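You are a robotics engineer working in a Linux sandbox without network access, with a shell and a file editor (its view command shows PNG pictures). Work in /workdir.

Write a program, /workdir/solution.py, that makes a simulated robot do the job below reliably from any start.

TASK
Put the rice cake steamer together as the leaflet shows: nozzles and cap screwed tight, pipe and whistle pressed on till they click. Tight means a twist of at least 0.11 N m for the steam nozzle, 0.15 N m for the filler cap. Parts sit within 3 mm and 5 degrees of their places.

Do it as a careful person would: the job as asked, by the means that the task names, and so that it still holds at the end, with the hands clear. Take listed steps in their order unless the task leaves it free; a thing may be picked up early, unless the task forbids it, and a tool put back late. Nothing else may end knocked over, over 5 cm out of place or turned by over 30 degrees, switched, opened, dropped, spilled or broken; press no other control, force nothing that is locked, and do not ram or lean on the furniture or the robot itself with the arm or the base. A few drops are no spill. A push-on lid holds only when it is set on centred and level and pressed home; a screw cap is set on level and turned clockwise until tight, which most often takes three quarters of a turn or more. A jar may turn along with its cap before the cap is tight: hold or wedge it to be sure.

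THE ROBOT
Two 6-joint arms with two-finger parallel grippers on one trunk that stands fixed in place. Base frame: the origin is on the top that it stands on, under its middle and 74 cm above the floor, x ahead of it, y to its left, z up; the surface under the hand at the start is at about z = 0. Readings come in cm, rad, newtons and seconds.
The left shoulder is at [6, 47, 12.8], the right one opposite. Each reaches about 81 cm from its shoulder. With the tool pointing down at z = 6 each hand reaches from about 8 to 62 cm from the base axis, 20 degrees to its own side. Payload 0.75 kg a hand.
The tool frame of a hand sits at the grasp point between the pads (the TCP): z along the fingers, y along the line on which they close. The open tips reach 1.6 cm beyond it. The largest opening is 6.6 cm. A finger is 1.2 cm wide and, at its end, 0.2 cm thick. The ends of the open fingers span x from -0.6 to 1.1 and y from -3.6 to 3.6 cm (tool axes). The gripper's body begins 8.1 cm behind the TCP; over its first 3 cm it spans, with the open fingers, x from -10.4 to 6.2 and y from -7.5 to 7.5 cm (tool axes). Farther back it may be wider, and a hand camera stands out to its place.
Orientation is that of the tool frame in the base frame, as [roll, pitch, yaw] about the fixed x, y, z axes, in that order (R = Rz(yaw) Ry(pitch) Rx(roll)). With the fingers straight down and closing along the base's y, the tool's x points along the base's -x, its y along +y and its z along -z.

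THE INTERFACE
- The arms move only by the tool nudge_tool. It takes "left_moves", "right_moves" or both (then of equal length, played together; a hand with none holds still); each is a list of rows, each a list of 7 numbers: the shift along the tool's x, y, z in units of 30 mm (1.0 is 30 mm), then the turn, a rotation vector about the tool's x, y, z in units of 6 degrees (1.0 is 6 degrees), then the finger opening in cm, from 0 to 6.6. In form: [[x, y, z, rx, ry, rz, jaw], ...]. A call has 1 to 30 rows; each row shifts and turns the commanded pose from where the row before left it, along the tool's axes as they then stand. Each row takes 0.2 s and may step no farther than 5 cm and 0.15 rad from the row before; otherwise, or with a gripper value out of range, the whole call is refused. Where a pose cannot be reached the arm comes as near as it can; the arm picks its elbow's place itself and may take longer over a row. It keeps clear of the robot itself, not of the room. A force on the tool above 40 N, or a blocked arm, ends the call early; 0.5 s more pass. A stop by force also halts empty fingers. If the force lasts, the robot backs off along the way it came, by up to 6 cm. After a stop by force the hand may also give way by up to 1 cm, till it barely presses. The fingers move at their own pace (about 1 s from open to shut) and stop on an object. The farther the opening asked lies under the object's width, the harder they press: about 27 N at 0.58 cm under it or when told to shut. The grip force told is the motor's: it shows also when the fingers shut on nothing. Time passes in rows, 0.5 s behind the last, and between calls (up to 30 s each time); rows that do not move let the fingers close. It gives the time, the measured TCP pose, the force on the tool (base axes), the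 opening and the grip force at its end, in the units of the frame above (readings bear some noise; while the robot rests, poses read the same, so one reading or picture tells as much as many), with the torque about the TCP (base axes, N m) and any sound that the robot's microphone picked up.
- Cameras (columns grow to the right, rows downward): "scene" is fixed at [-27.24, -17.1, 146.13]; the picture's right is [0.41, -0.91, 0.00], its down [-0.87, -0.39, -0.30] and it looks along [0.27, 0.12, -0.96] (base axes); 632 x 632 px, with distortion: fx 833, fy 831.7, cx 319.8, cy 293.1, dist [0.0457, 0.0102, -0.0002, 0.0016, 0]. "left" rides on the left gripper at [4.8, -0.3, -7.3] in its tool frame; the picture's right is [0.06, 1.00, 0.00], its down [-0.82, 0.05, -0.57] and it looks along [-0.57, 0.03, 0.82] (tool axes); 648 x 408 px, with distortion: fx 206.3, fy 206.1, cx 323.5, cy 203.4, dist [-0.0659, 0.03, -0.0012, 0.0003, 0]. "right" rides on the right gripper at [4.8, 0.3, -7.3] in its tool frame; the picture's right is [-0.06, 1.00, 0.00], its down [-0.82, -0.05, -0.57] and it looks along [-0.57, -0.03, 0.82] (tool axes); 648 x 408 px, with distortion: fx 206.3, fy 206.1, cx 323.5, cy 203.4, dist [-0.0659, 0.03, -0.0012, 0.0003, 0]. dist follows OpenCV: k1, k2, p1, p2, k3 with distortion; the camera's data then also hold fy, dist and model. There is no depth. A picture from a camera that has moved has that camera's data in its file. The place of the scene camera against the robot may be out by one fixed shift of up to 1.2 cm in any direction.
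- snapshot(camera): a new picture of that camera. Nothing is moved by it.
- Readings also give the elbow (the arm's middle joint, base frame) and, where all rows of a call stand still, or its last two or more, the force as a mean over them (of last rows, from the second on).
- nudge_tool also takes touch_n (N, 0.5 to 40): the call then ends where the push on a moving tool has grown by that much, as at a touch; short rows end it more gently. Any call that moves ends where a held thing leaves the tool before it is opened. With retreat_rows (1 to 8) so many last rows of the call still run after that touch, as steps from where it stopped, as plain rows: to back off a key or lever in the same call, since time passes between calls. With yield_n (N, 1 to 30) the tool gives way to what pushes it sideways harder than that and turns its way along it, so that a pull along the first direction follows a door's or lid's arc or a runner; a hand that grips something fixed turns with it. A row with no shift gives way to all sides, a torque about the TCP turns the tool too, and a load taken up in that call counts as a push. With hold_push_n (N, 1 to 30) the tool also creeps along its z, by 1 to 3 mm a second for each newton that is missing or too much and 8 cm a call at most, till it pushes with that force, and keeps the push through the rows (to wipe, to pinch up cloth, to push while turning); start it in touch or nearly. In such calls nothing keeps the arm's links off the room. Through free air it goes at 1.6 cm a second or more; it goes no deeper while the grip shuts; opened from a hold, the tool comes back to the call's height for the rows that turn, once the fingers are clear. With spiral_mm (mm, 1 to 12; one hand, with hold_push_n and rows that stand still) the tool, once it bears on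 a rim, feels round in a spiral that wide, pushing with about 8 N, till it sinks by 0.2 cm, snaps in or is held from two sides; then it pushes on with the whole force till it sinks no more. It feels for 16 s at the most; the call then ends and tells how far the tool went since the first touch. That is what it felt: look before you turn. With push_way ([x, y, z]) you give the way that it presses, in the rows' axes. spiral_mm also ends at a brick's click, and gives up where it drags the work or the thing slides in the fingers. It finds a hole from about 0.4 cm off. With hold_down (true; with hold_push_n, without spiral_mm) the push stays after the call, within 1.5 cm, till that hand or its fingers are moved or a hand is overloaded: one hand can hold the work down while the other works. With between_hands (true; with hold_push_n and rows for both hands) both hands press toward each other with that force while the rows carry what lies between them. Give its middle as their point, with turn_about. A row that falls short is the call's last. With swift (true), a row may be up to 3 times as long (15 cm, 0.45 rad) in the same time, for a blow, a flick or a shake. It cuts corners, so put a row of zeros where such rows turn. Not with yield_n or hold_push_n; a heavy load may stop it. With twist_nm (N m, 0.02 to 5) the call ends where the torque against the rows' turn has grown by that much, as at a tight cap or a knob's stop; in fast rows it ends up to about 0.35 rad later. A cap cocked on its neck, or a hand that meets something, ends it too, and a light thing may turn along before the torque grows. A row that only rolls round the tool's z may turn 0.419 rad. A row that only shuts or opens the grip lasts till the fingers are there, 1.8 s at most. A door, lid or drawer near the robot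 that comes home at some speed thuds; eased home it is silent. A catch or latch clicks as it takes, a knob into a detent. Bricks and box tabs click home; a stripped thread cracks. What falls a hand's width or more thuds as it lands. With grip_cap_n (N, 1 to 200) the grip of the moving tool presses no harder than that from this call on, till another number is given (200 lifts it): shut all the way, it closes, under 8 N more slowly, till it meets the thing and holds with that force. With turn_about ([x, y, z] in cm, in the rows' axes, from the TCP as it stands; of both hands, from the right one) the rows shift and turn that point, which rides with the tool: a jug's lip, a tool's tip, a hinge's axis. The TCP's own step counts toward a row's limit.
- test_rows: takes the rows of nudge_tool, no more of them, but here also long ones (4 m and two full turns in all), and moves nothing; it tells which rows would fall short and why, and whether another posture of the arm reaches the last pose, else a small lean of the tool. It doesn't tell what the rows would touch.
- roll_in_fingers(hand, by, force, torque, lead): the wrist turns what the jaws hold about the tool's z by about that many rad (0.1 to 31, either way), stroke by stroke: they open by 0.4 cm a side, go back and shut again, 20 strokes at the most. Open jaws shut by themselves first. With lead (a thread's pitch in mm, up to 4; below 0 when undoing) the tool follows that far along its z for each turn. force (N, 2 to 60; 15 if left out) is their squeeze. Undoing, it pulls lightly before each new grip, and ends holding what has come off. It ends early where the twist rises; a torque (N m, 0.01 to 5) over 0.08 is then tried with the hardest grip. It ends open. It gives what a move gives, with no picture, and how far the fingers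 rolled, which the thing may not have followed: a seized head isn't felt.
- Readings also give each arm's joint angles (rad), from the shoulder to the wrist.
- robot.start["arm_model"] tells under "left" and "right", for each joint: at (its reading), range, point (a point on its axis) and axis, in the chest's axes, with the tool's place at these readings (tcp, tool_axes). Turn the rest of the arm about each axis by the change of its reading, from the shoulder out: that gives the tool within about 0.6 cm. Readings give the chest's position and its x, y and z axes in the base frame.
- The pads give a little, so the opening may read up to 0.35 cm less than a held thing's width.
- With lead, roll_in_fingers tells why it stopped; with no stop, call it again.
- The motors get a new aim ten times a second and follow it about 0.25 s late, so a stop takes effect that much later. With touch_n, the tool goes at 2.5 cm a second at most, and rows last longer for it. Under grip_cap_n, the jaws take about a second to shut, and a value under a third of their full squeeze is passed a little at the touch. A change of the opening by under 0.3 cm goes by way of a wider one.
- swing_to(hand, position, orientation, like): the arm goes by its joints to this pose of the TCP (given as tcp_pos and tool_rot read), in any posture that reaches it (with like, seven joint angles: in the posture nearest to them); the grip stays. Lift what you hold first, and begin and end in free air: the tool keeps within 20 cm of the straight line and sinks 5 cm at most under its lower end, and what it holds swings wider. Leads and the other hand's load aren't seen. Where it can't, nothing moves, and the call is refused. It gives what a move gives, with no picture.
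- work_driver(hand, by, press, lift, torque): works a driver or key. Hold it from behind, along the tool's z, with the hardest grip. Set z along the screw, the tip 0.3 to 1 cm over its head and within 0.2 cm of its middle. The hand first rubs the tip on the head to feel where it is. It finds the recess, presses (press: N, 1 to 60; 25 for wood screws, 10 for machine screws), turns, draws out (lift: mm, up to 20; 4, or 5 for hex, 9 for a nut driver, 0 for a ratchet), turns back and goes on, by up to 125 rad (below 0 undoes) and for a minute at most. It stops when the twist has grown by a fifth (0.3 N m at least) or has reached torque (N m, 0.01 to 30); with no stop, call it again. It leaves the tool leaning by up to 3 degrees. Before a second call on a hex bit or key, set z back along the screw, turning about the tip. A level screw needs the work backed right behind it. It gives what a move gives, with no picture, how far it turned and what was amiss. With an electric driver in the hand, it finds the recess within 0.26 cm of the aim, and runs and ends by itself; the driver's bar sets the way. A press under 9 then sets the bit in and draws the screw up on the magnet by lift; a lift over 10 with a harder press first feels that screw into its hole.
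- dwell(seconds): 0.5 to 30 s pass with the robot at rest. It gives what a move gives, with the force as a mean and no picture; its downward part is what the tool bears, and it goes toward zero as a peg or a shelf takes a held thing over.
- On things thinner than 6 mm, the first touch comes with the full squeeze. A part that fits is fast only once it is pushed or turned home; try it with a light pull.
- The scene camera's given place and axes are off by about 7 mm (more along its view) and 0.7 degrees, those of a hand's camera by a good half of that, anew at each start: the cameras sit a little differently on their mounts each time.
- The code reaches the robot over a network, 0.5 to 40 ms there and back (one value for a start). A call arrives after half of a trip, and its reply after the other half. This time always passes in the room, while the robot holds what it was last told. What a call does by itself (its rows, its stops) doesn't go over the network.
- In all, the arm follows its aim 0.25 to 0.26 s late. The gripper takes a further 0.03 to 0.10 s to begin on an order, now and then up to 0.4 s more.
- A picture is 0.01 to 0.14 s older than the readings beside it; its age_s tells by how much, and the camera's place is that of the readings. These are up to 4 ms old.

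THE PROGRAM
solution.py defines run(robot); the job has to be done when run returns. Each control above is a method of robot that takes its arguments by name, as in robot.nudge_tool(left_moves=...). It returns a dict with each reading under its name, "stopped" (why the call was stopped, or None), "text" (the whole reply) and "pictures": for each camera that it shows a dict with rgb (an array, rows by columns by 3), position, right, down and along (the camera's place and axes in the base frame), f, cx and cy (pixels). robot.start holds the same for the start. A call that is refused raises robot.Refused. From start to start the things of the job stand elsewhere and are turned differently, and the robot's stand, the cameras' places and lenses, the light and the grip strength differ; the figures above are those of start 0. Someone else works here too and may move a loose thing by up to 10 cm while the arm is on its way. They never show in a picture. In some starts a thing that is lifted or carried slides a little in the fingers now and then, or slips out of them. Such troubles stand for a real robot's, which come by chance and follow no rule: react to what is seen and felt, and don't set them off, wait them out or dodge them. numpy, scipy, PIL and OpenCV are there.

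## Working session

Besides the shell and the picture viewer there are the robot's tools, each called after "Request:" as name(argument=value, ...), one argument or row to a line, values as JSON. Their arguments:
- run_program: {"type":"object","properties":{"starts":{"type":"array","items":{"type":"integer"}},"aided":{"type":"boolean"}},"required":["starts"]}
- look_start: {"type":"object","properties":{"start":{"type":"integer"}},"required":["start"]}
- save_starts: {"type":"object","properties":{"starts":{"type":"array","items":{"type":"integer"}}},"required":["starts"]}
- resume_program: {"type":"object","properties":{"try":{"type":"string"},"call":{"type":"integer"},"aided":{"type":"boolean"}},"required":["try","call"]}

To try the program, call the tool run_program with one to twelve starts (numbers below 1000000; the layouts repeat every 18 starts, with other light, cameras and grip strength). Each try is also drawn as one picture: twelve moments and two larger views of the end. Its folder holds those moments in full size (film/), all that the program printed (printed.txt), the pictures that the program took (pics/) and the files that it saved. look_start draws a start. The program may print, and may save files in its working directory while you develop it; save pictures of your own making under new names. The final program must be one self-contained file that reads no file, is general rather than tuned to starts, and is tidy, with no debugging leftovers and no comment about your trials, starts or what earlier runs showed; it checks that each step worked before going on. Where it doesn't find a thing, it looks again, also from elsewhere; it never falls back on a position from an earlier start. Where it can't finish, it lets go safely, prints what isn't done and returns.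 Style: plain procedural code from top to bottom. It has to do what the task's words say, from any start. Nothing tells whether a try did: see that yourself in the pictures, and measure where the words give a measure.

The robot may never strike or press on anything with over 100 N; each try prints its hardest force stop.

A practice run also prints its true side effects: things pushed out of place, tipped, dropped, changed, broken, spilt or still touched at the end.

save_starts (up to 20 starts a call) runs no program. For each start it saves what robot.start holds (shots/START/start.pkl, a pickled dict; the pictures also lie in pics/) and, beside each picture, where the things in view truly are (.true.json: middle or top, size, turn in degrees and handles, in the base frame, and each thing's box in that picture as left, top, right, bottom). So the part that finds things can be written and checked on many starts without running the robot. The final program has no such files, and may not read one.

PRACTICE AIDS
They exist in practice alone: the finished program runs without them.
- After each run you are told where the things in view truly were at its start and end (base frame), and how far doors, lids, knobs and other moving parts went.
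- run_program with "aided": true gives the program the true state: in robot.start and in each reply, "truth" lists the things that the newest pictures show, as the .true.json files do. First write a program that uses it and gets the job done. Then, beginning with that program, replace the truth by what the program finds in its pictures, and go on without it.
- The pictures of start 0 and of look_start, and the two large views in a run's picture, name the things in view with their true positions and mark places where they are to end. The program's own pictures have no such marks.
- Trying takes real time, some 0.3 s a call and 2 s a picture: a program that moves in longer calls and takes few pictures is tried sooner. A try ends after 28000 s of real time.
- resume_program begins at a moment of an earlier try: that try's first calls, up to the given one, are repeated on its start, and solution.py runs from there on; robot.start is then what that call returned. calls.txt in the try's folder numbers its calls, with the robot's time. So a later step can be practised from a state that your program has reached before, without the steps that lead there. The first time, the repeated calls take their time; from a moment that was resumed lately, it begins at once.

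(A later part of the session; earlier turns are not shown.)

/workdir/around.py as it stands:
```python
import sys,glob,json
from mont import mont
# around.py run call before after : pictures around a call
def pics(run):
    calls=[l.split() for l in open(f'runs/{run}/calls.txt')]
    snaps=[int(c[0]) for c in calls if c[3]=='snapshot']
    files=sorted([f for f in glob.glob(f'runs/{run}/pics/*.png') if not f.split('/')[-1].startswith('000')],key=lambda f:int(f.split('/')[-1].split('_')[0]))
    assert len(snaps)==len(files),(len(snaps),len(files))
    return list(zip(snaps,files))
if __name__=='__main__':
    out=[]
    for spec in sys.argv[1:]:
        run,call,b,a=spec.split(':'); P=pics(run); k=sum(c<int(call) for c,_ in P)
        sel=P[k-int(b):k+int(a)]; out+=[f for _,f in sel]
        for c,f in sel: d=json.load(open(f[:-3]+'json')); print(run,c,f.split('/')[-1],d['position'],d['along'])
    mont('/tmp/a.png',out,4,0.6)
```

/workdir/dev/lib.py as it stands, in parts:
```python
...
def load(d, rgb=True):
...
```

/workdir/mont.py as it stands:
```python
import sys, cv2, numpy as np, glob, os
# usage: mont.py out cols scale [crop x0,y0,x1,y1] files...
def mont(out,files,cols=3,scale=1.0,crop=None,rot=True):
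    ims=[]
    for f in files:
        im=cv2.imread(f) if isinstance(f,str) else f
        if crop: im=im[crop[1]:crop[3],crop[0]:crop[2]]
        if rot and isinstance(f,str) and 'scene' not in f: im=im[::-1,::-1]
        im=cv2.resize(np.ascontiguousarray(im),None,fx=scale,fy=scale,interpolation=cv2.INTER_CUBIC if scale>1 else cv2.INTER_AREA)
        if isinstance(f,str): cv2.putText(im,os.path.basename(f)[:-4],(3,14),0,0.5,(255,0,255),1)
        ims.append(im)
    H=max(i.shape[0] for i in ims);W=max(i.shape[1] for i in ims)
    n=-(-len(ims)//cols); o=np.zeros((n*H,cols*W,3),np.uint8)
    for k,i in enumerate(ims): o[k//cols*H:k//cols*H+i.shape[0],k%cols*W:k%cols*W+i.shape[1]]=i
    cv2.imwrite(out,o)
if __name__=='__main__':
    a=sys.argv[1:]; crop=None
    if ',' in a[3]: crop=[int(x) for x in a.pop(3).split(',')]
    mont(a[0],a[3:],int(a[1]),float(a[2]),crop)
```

View /tmp/ends.png

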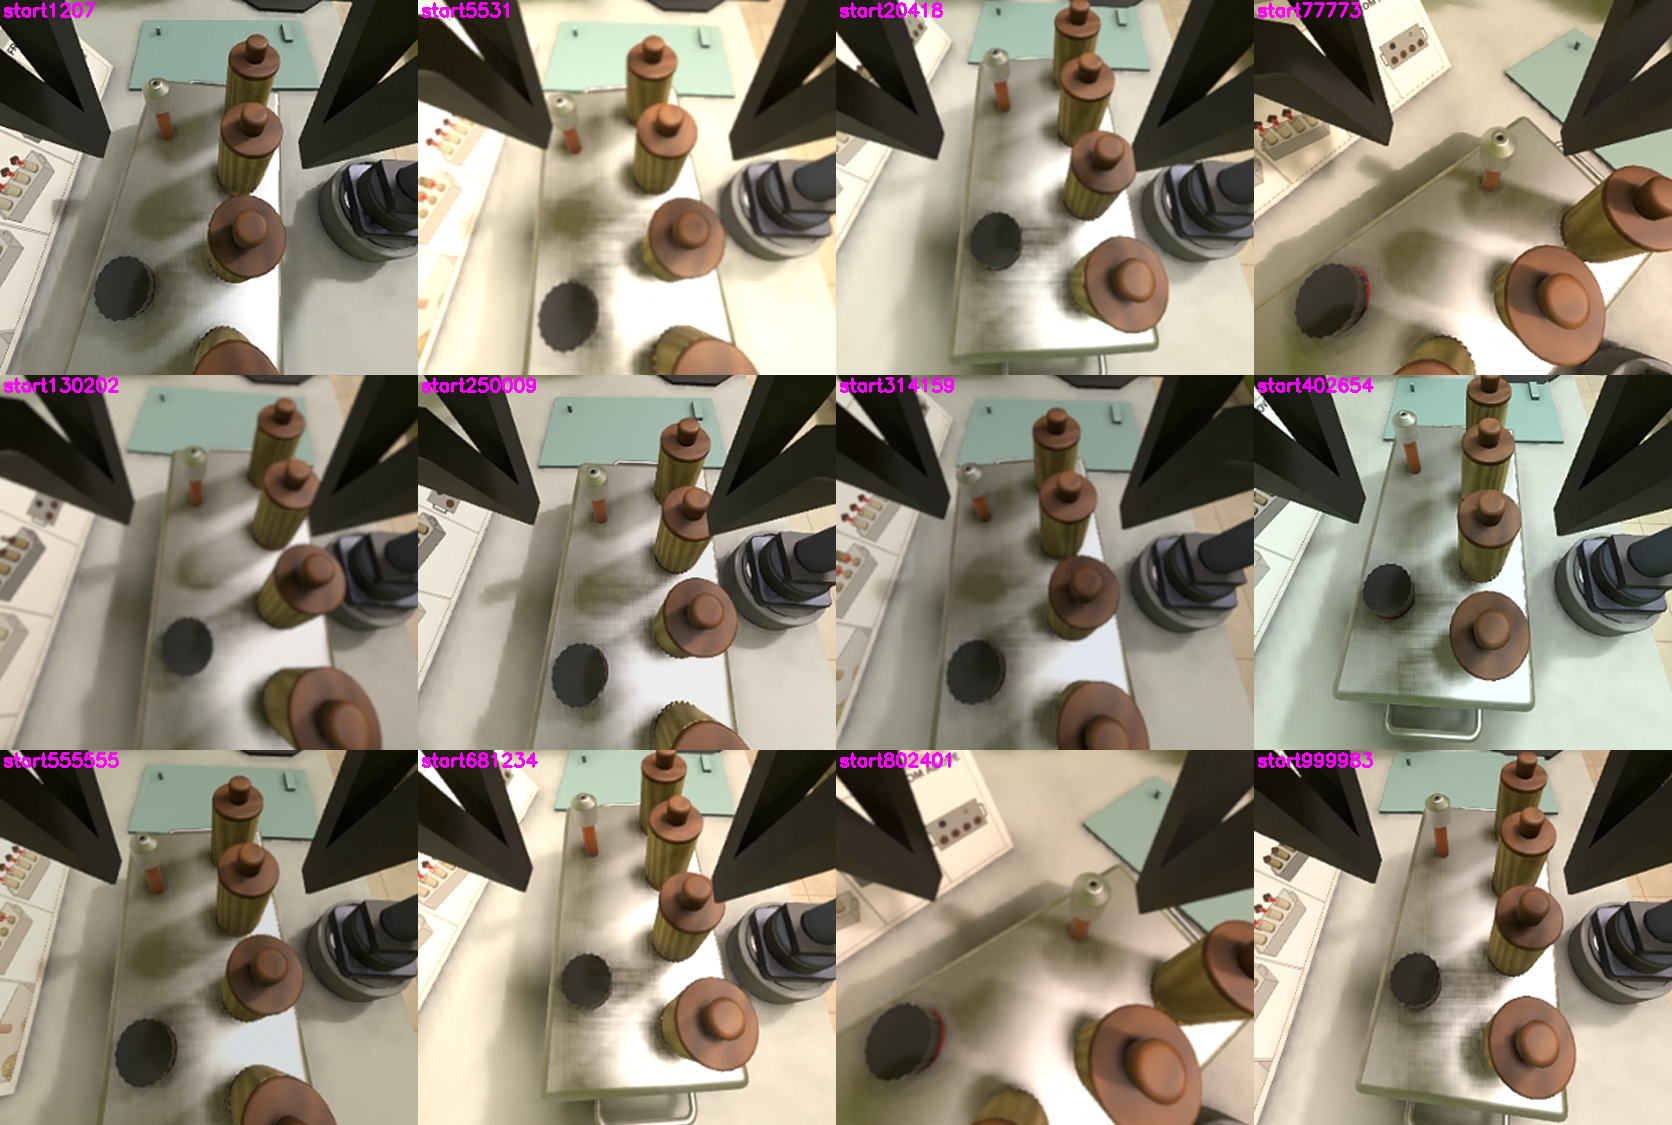

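View /tmp/a.png

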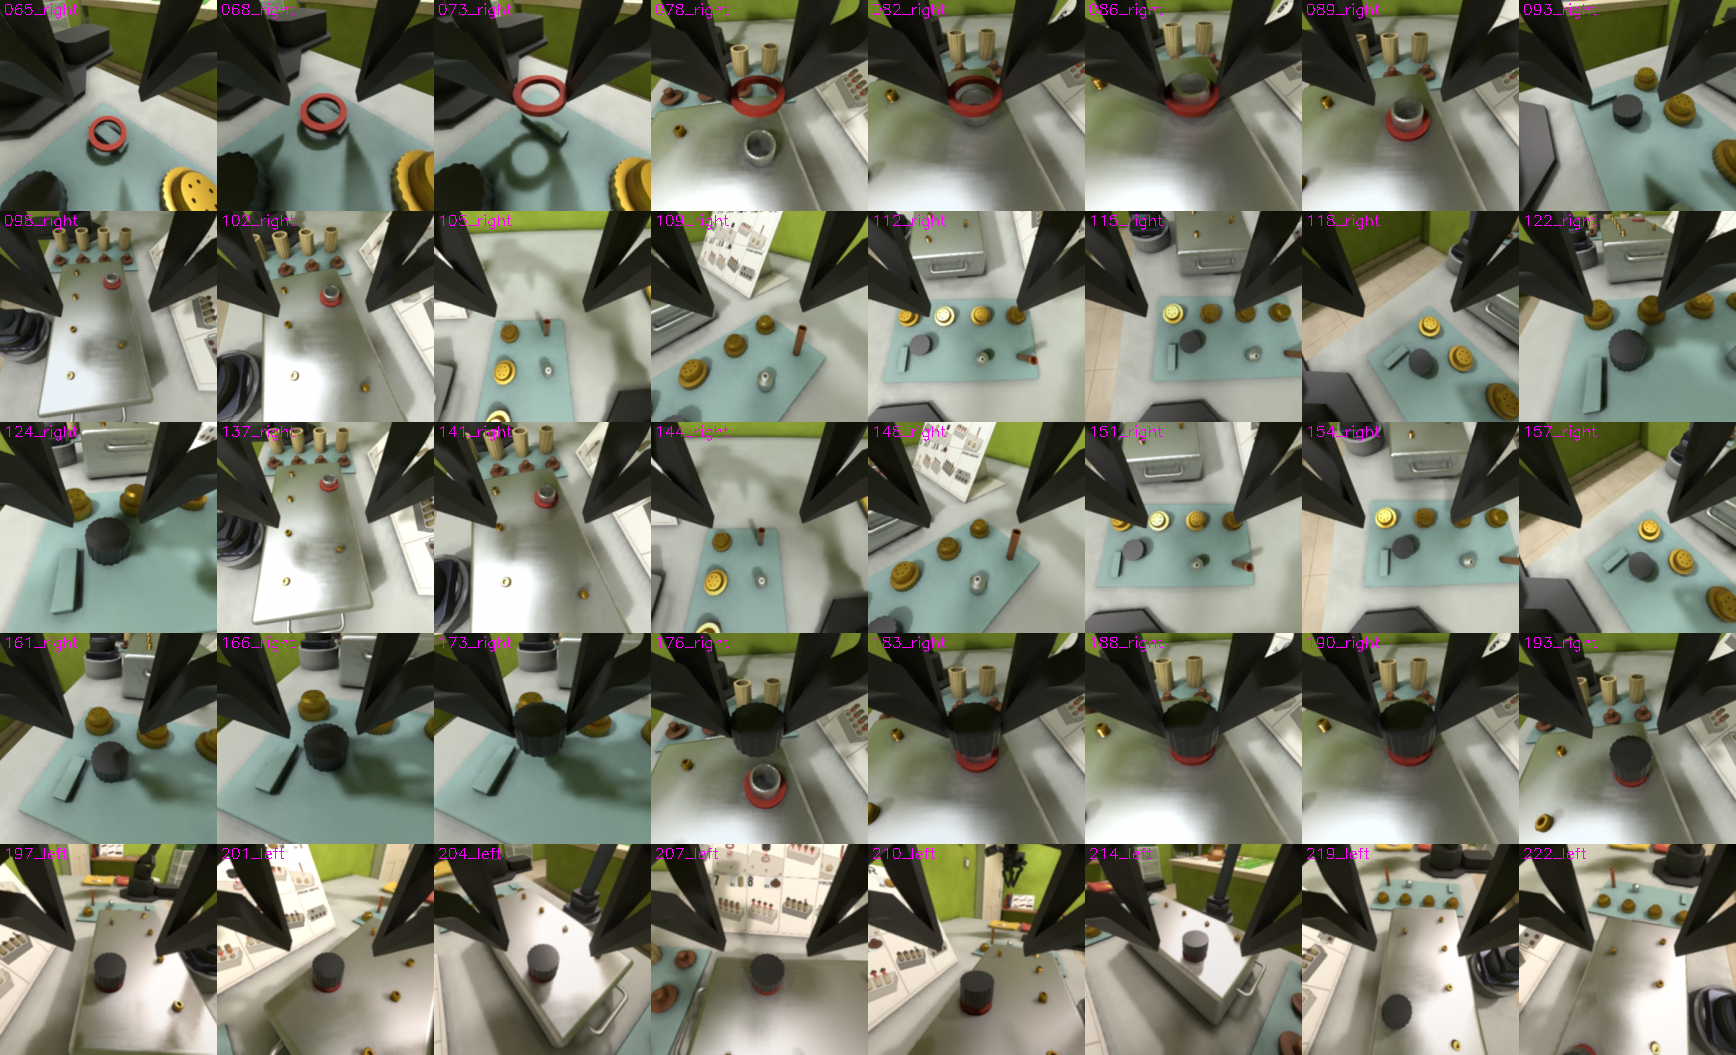

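```bash
cd /workdir && python3 - <<'E'
from around import pics
from mont import mont
import json
P=pics('051_start999983')[24:39]+pics('051_start1207')[24:33]
for c,f in P: print(c,f.split('/')[-1][:-10],json.load(open(f[:-3]+'json'))['position'],end=' | ')
mont('/tmp/a.png',[f for _,f in P],8,1.1,crop=(225,110,425,300))
E
echo; grep -h "ring" -A12 runs/037_start5[3-9]/trace.txt 2>/dev/null | grep -E "lowered" | head -3; for d in runs/03[2378]_start*; do grep -m1 -E "lowered" $d/trace.txt 2>/dev/null | cut -c1-80; done | head -50; ls runs/037_start*/log.pkl | head -2; cat dev/wrap.py | head -60
```

```text
75 087 [6.36, -35.75, 13.88] | 78 091 [18.58, 3.76, 22.92] | 84 097 [21.87, 5.18, 20.32] | 88 102 [21.95, 5.19, 19.05] | 90 104 [21.93, 4.94, 19.01] | 95 110 [18.53, 3.67, 23.0] | 100 116 [22.06, 5.36, 20.31] | 103 119 [22.2, 5.14, 18.92] | 108 125 [18.9, 3.69, 22.65] | 113 131 [22.26, 5.25, 20.57] | 116 134 [22.41, 5.17, 18.83] | 121 140 [19.2, 3.73, 22.35] | 126 146 [22.5, 5.24, 20.39] | 129 149 [22.56, 5.19, 18.25] | 132 152 [22.5, 5.11, 20.97] | 60 07 [20.05, 26.7, 28.22] | 63 07 [10.11, 26.58, 27.09] | 66 07 [10.8, 30.06, 25.42] | 71 085 [1.95, -25.17, 14.23] | 73 087 [2.15, -25.1, 10.86] | 77 092 [2.16, -24.95, 11.84] | 80 096 [19.5, 3.45, 20.97] | 87 103 [21.1, 2.09, 18.4] | 90 107 [21.06, 2.08, 17.07] | 
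  76   lowered [-0.05  0.    0.42] to 0.40 tilt 0.02 
 105   lowered [ 0.   -0.09 -0.04] to -0.15 tilt 0.01 
  86   lowered [-0.01 -0.07  0.46] to 0.51 tilt 0.00 
  99   lowered [-0.02  0.02  0.3 ] to 0.37 tilt 0.01 
  94   lowered [-0.04 -0.02  0.24] to 0.31 tilt 0.01 
  73   lowered [-0.07 -0.09  0.36] to 0.48 tilt 0.00 
  87   lowered [-0.01  0.01  0.45] to 0.55 tilt 0.02 
  96   lowered [0.01 0.   0.71] to 0.51 tilt 0.01 
  97   lowered [-0.   -0.08  0.25] to 0.35 tilt 0.01 
  93   lowered [ 0.04 -0.06  0.19] to 0.27 tilt 0.02 
 109   lowered [ 0.01 -0.09  0.46] to 0.51 tilt 0.01 
  90   lowered [-0.04 -0.03  0.37] to 0.47 tilt 0.01 
  88   lowered [-0.01  0.04  0.57] to 0.53 tilt 0.01 
  76   lowered [ 0.41 -0.36  0.38] to 0.55 tilt 0.00 
  90   lowered [ 0.05 -0.05  0.43] to 0.50 tilt 0.01 
  76   lowered [0.06 0.04 0.39] to 0.55 tilt 0.00 
  72   lowered [ 0.22 -0.28  0.47] to 0.49 tilt 0.01 
  90   lowered [0.05 0.07 0.51] to 0.53 tilt 0.00 
  89   lowered [-0.   -0.04  0.42] to 0.50 tilt 0.01 
  98   lowered [ 0.32 -0.17  0.33] to 0.34 tilt 0.01 
  92   lowered [-0.05 -0.03  0.26] to 0.40 tilt 0.01 
  74   lowered [-0.04 -0.01  0.4 ] to 0.51 tilt 0.00 
  91   lowered [-0.04 -0.13  0.52] to 0.61 tilt 0.00 
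  76   lowered [ 0.34 -0.44  0.29] to 0.46 tilt 0.01 
  90   lowered [ 0.04 -0.01  0.36] to 0.47 tilt 0.01 
  72   lowered [ 0.03 -0.12  0.31] to 0.38 tilt 0.00 
  71   lowered [ 0.32 -0.41  0.43] to 0.52 tilt 0.01 
  88   lowered [-0.01 -0.03  0.63] to 0.62 tilt 0.01 
  76   lowered [-0.05  0.    0.42] to 0.40 tilt 0.02 
  86   lowered [-0.01 -0.07  0.46] to 0.51 tilt 0.00 
  73   lowered [ 0.   -0.02  0.63] to 0.46 tilt 0.01 
  92   lowered [-0.01 -0.06  0.4 ] to 0.44 tilt 0.00 
  85   lowered [-0.05 -0.03  0.45] to 0.53 tilt 0.02 
 106   lowered [ 0.08 -0.09  0.29] to 0.40 tilt 0.01 
  78   lowered [ 0.07 -0.01  0.41] to 0.46 tilt 0.02 
  85   lowered [ 0.   -0.14  0.52] to 0.50 tilt 0.00 
  91   lowered [ 0.23 -0.14  0.3 ] to 0.37 tilt 0.00 
  89   lowered [ 0.03 -0.11  0.44] to 0.54 tilt 0.01 
  93   lowered [ 0.08 -0.43  0.41] to 0.42 tilt 0.00 
  89   lowered [0.01 0.01 0.29] to 0.32 tilt 0.01 
  87   lowered [ 0.09 -0.11  0.8 ] to 0.29 tilt 0.01 
  85   lowered [ 0.04 -0.03  0.53] to 0.58 tilt 0.01 
  76   lowered [ 0.06 -0.01  0.35] to 0.40 tilt 0.01 
 126   lowered [-0.03 -0.02 -0.05] to -0.15 tilt 0.00 
  73   lowered [-0.01  0.    0.34] to 0.46 tilt 0.01 
  72   lowered [ 0.05 -0.59  0.43] to 0.42 tilt 0.01 
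  76   lowered [-0.05 -0.02  0.38] to 0.51 tilt 0.00 
  87   lowered [-0.02 -0.05  0.5 ] to 0.51 tilt 0.02 
  96   lowered [-0.02 -0.15  0.41] to 0.59 tilt 0.01 
  91   lowered [ 0.1  -0.04  0.35] to 0.41 tilt 0.00 
 108   lowered [-0.09 -0.03  0.63] to 0.66 tilt 0.01 
runs/037_start49/log.pkl
runs/037_start54/log.pkl


# ---- development wrapper ----
import pickle as _pk, time as _tm, base64 as _b64
np.set_printoptions(precision=2, suppress=True, linewidth=200)
_CAP = globals().get('_CAP', 1500)
_out = open('trace.txt', 'w')
def trace(*a):
    print('%4d' % _W.count, *a, file=_out, flush=True)
def mark(name):
    _pk.dump((_W.count, arms, {k: v for k, v in world.items() if k != 'robot'}), open('state_%s.pkl' % name, 'wb'))
    trace('== mark', name)
class _Log:
    def __init__(s, robot):
        s._r = robot; s.start = robot.start; s.Refused = robot.Refused; s.log = []; s.count = 0
        s._add('start', {}, robot.start)
    def _add(s, name, kw, r):
        d = {k: v for k, v in r.items() if k != 'pictures'}
        d['pictures'] = {c: {k: v for k, v in p.items() if k != 'rgb'} for c, p in (r.get('pictures') or {}).items()}
        st = _pk.dumps((arms, {k: v for k, v in world.items() if k != 'robot'})) if name == 'snapshot' else None
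        s.log.append(dict(call=name, kw=kw, r=d, note={}, n=s.count, state=st, aim={h: (a['aim'].copy()) for h, a in arms.items() if 'aim' in a}))
    def __getattr__(s, name):
        def f(**kw):
            s.count += 1
            if s.count > _CAP: raise RuntimeError('call cap')
            r = getattr(s._r, name)(**kw)
            s._add(name, kw, r)
            return r
        return f
_run = globals().get('experiment') or run
def run(robot):
    global _W
    _W = _Log(robot)
    if _STATE:
        _W.count, a, w = _pk.loads(_b64.b64decode(_STATE)); arms.update(a); world.update(w, robot=_W)
    t0 = _tm.time()
    try:
        _run(_W)
        trace('END real %.0f cpu %.0f' % (_tm.time() - t0, _tm.process_time()))
    except Exception:
        import traceback
        trace('CRASH', traceback.format_exc()[-400:]); print('CRASH')
    finally:
        _pk.dump(_W.log, open('log.pkl', 'wb'))
```

View /tmp/a.png

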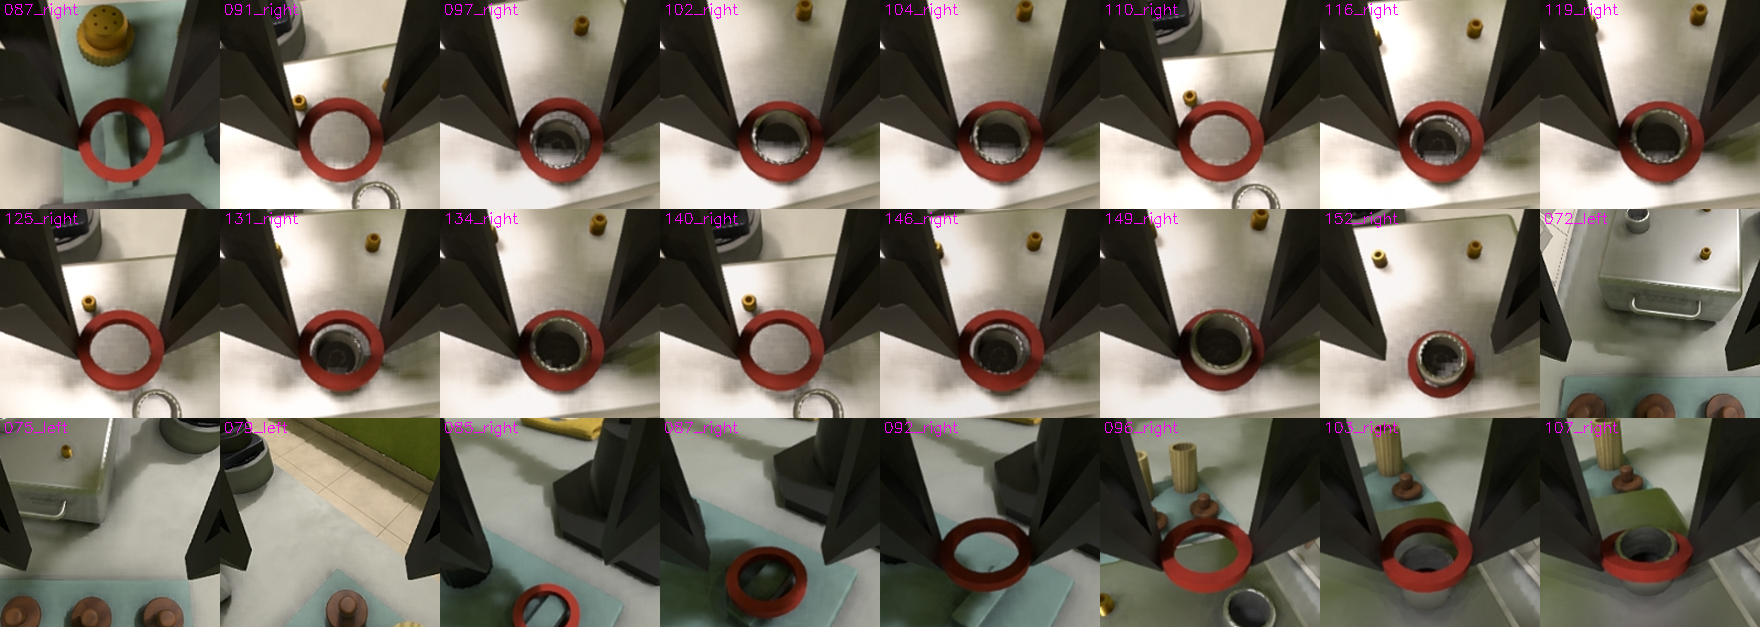

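```bash
cd /workdir && md5sum solution.py sol_B.py && wc -l solution.py src/*.py
```

```text
aff0351a128bbb1ff9a5ca1222e0d25c  solution.py
aff0351a128bbb1ff9a5ca1222e0d25c  sol_B.py
  1654 solution.py
   234 src/a_base.py
   222 src/b_vision.py
   115 src/c_calib.py
   112 src/c_hunt.py
   240 src/d_motion.py
   759 src/e_steps.py
  3336 total
```

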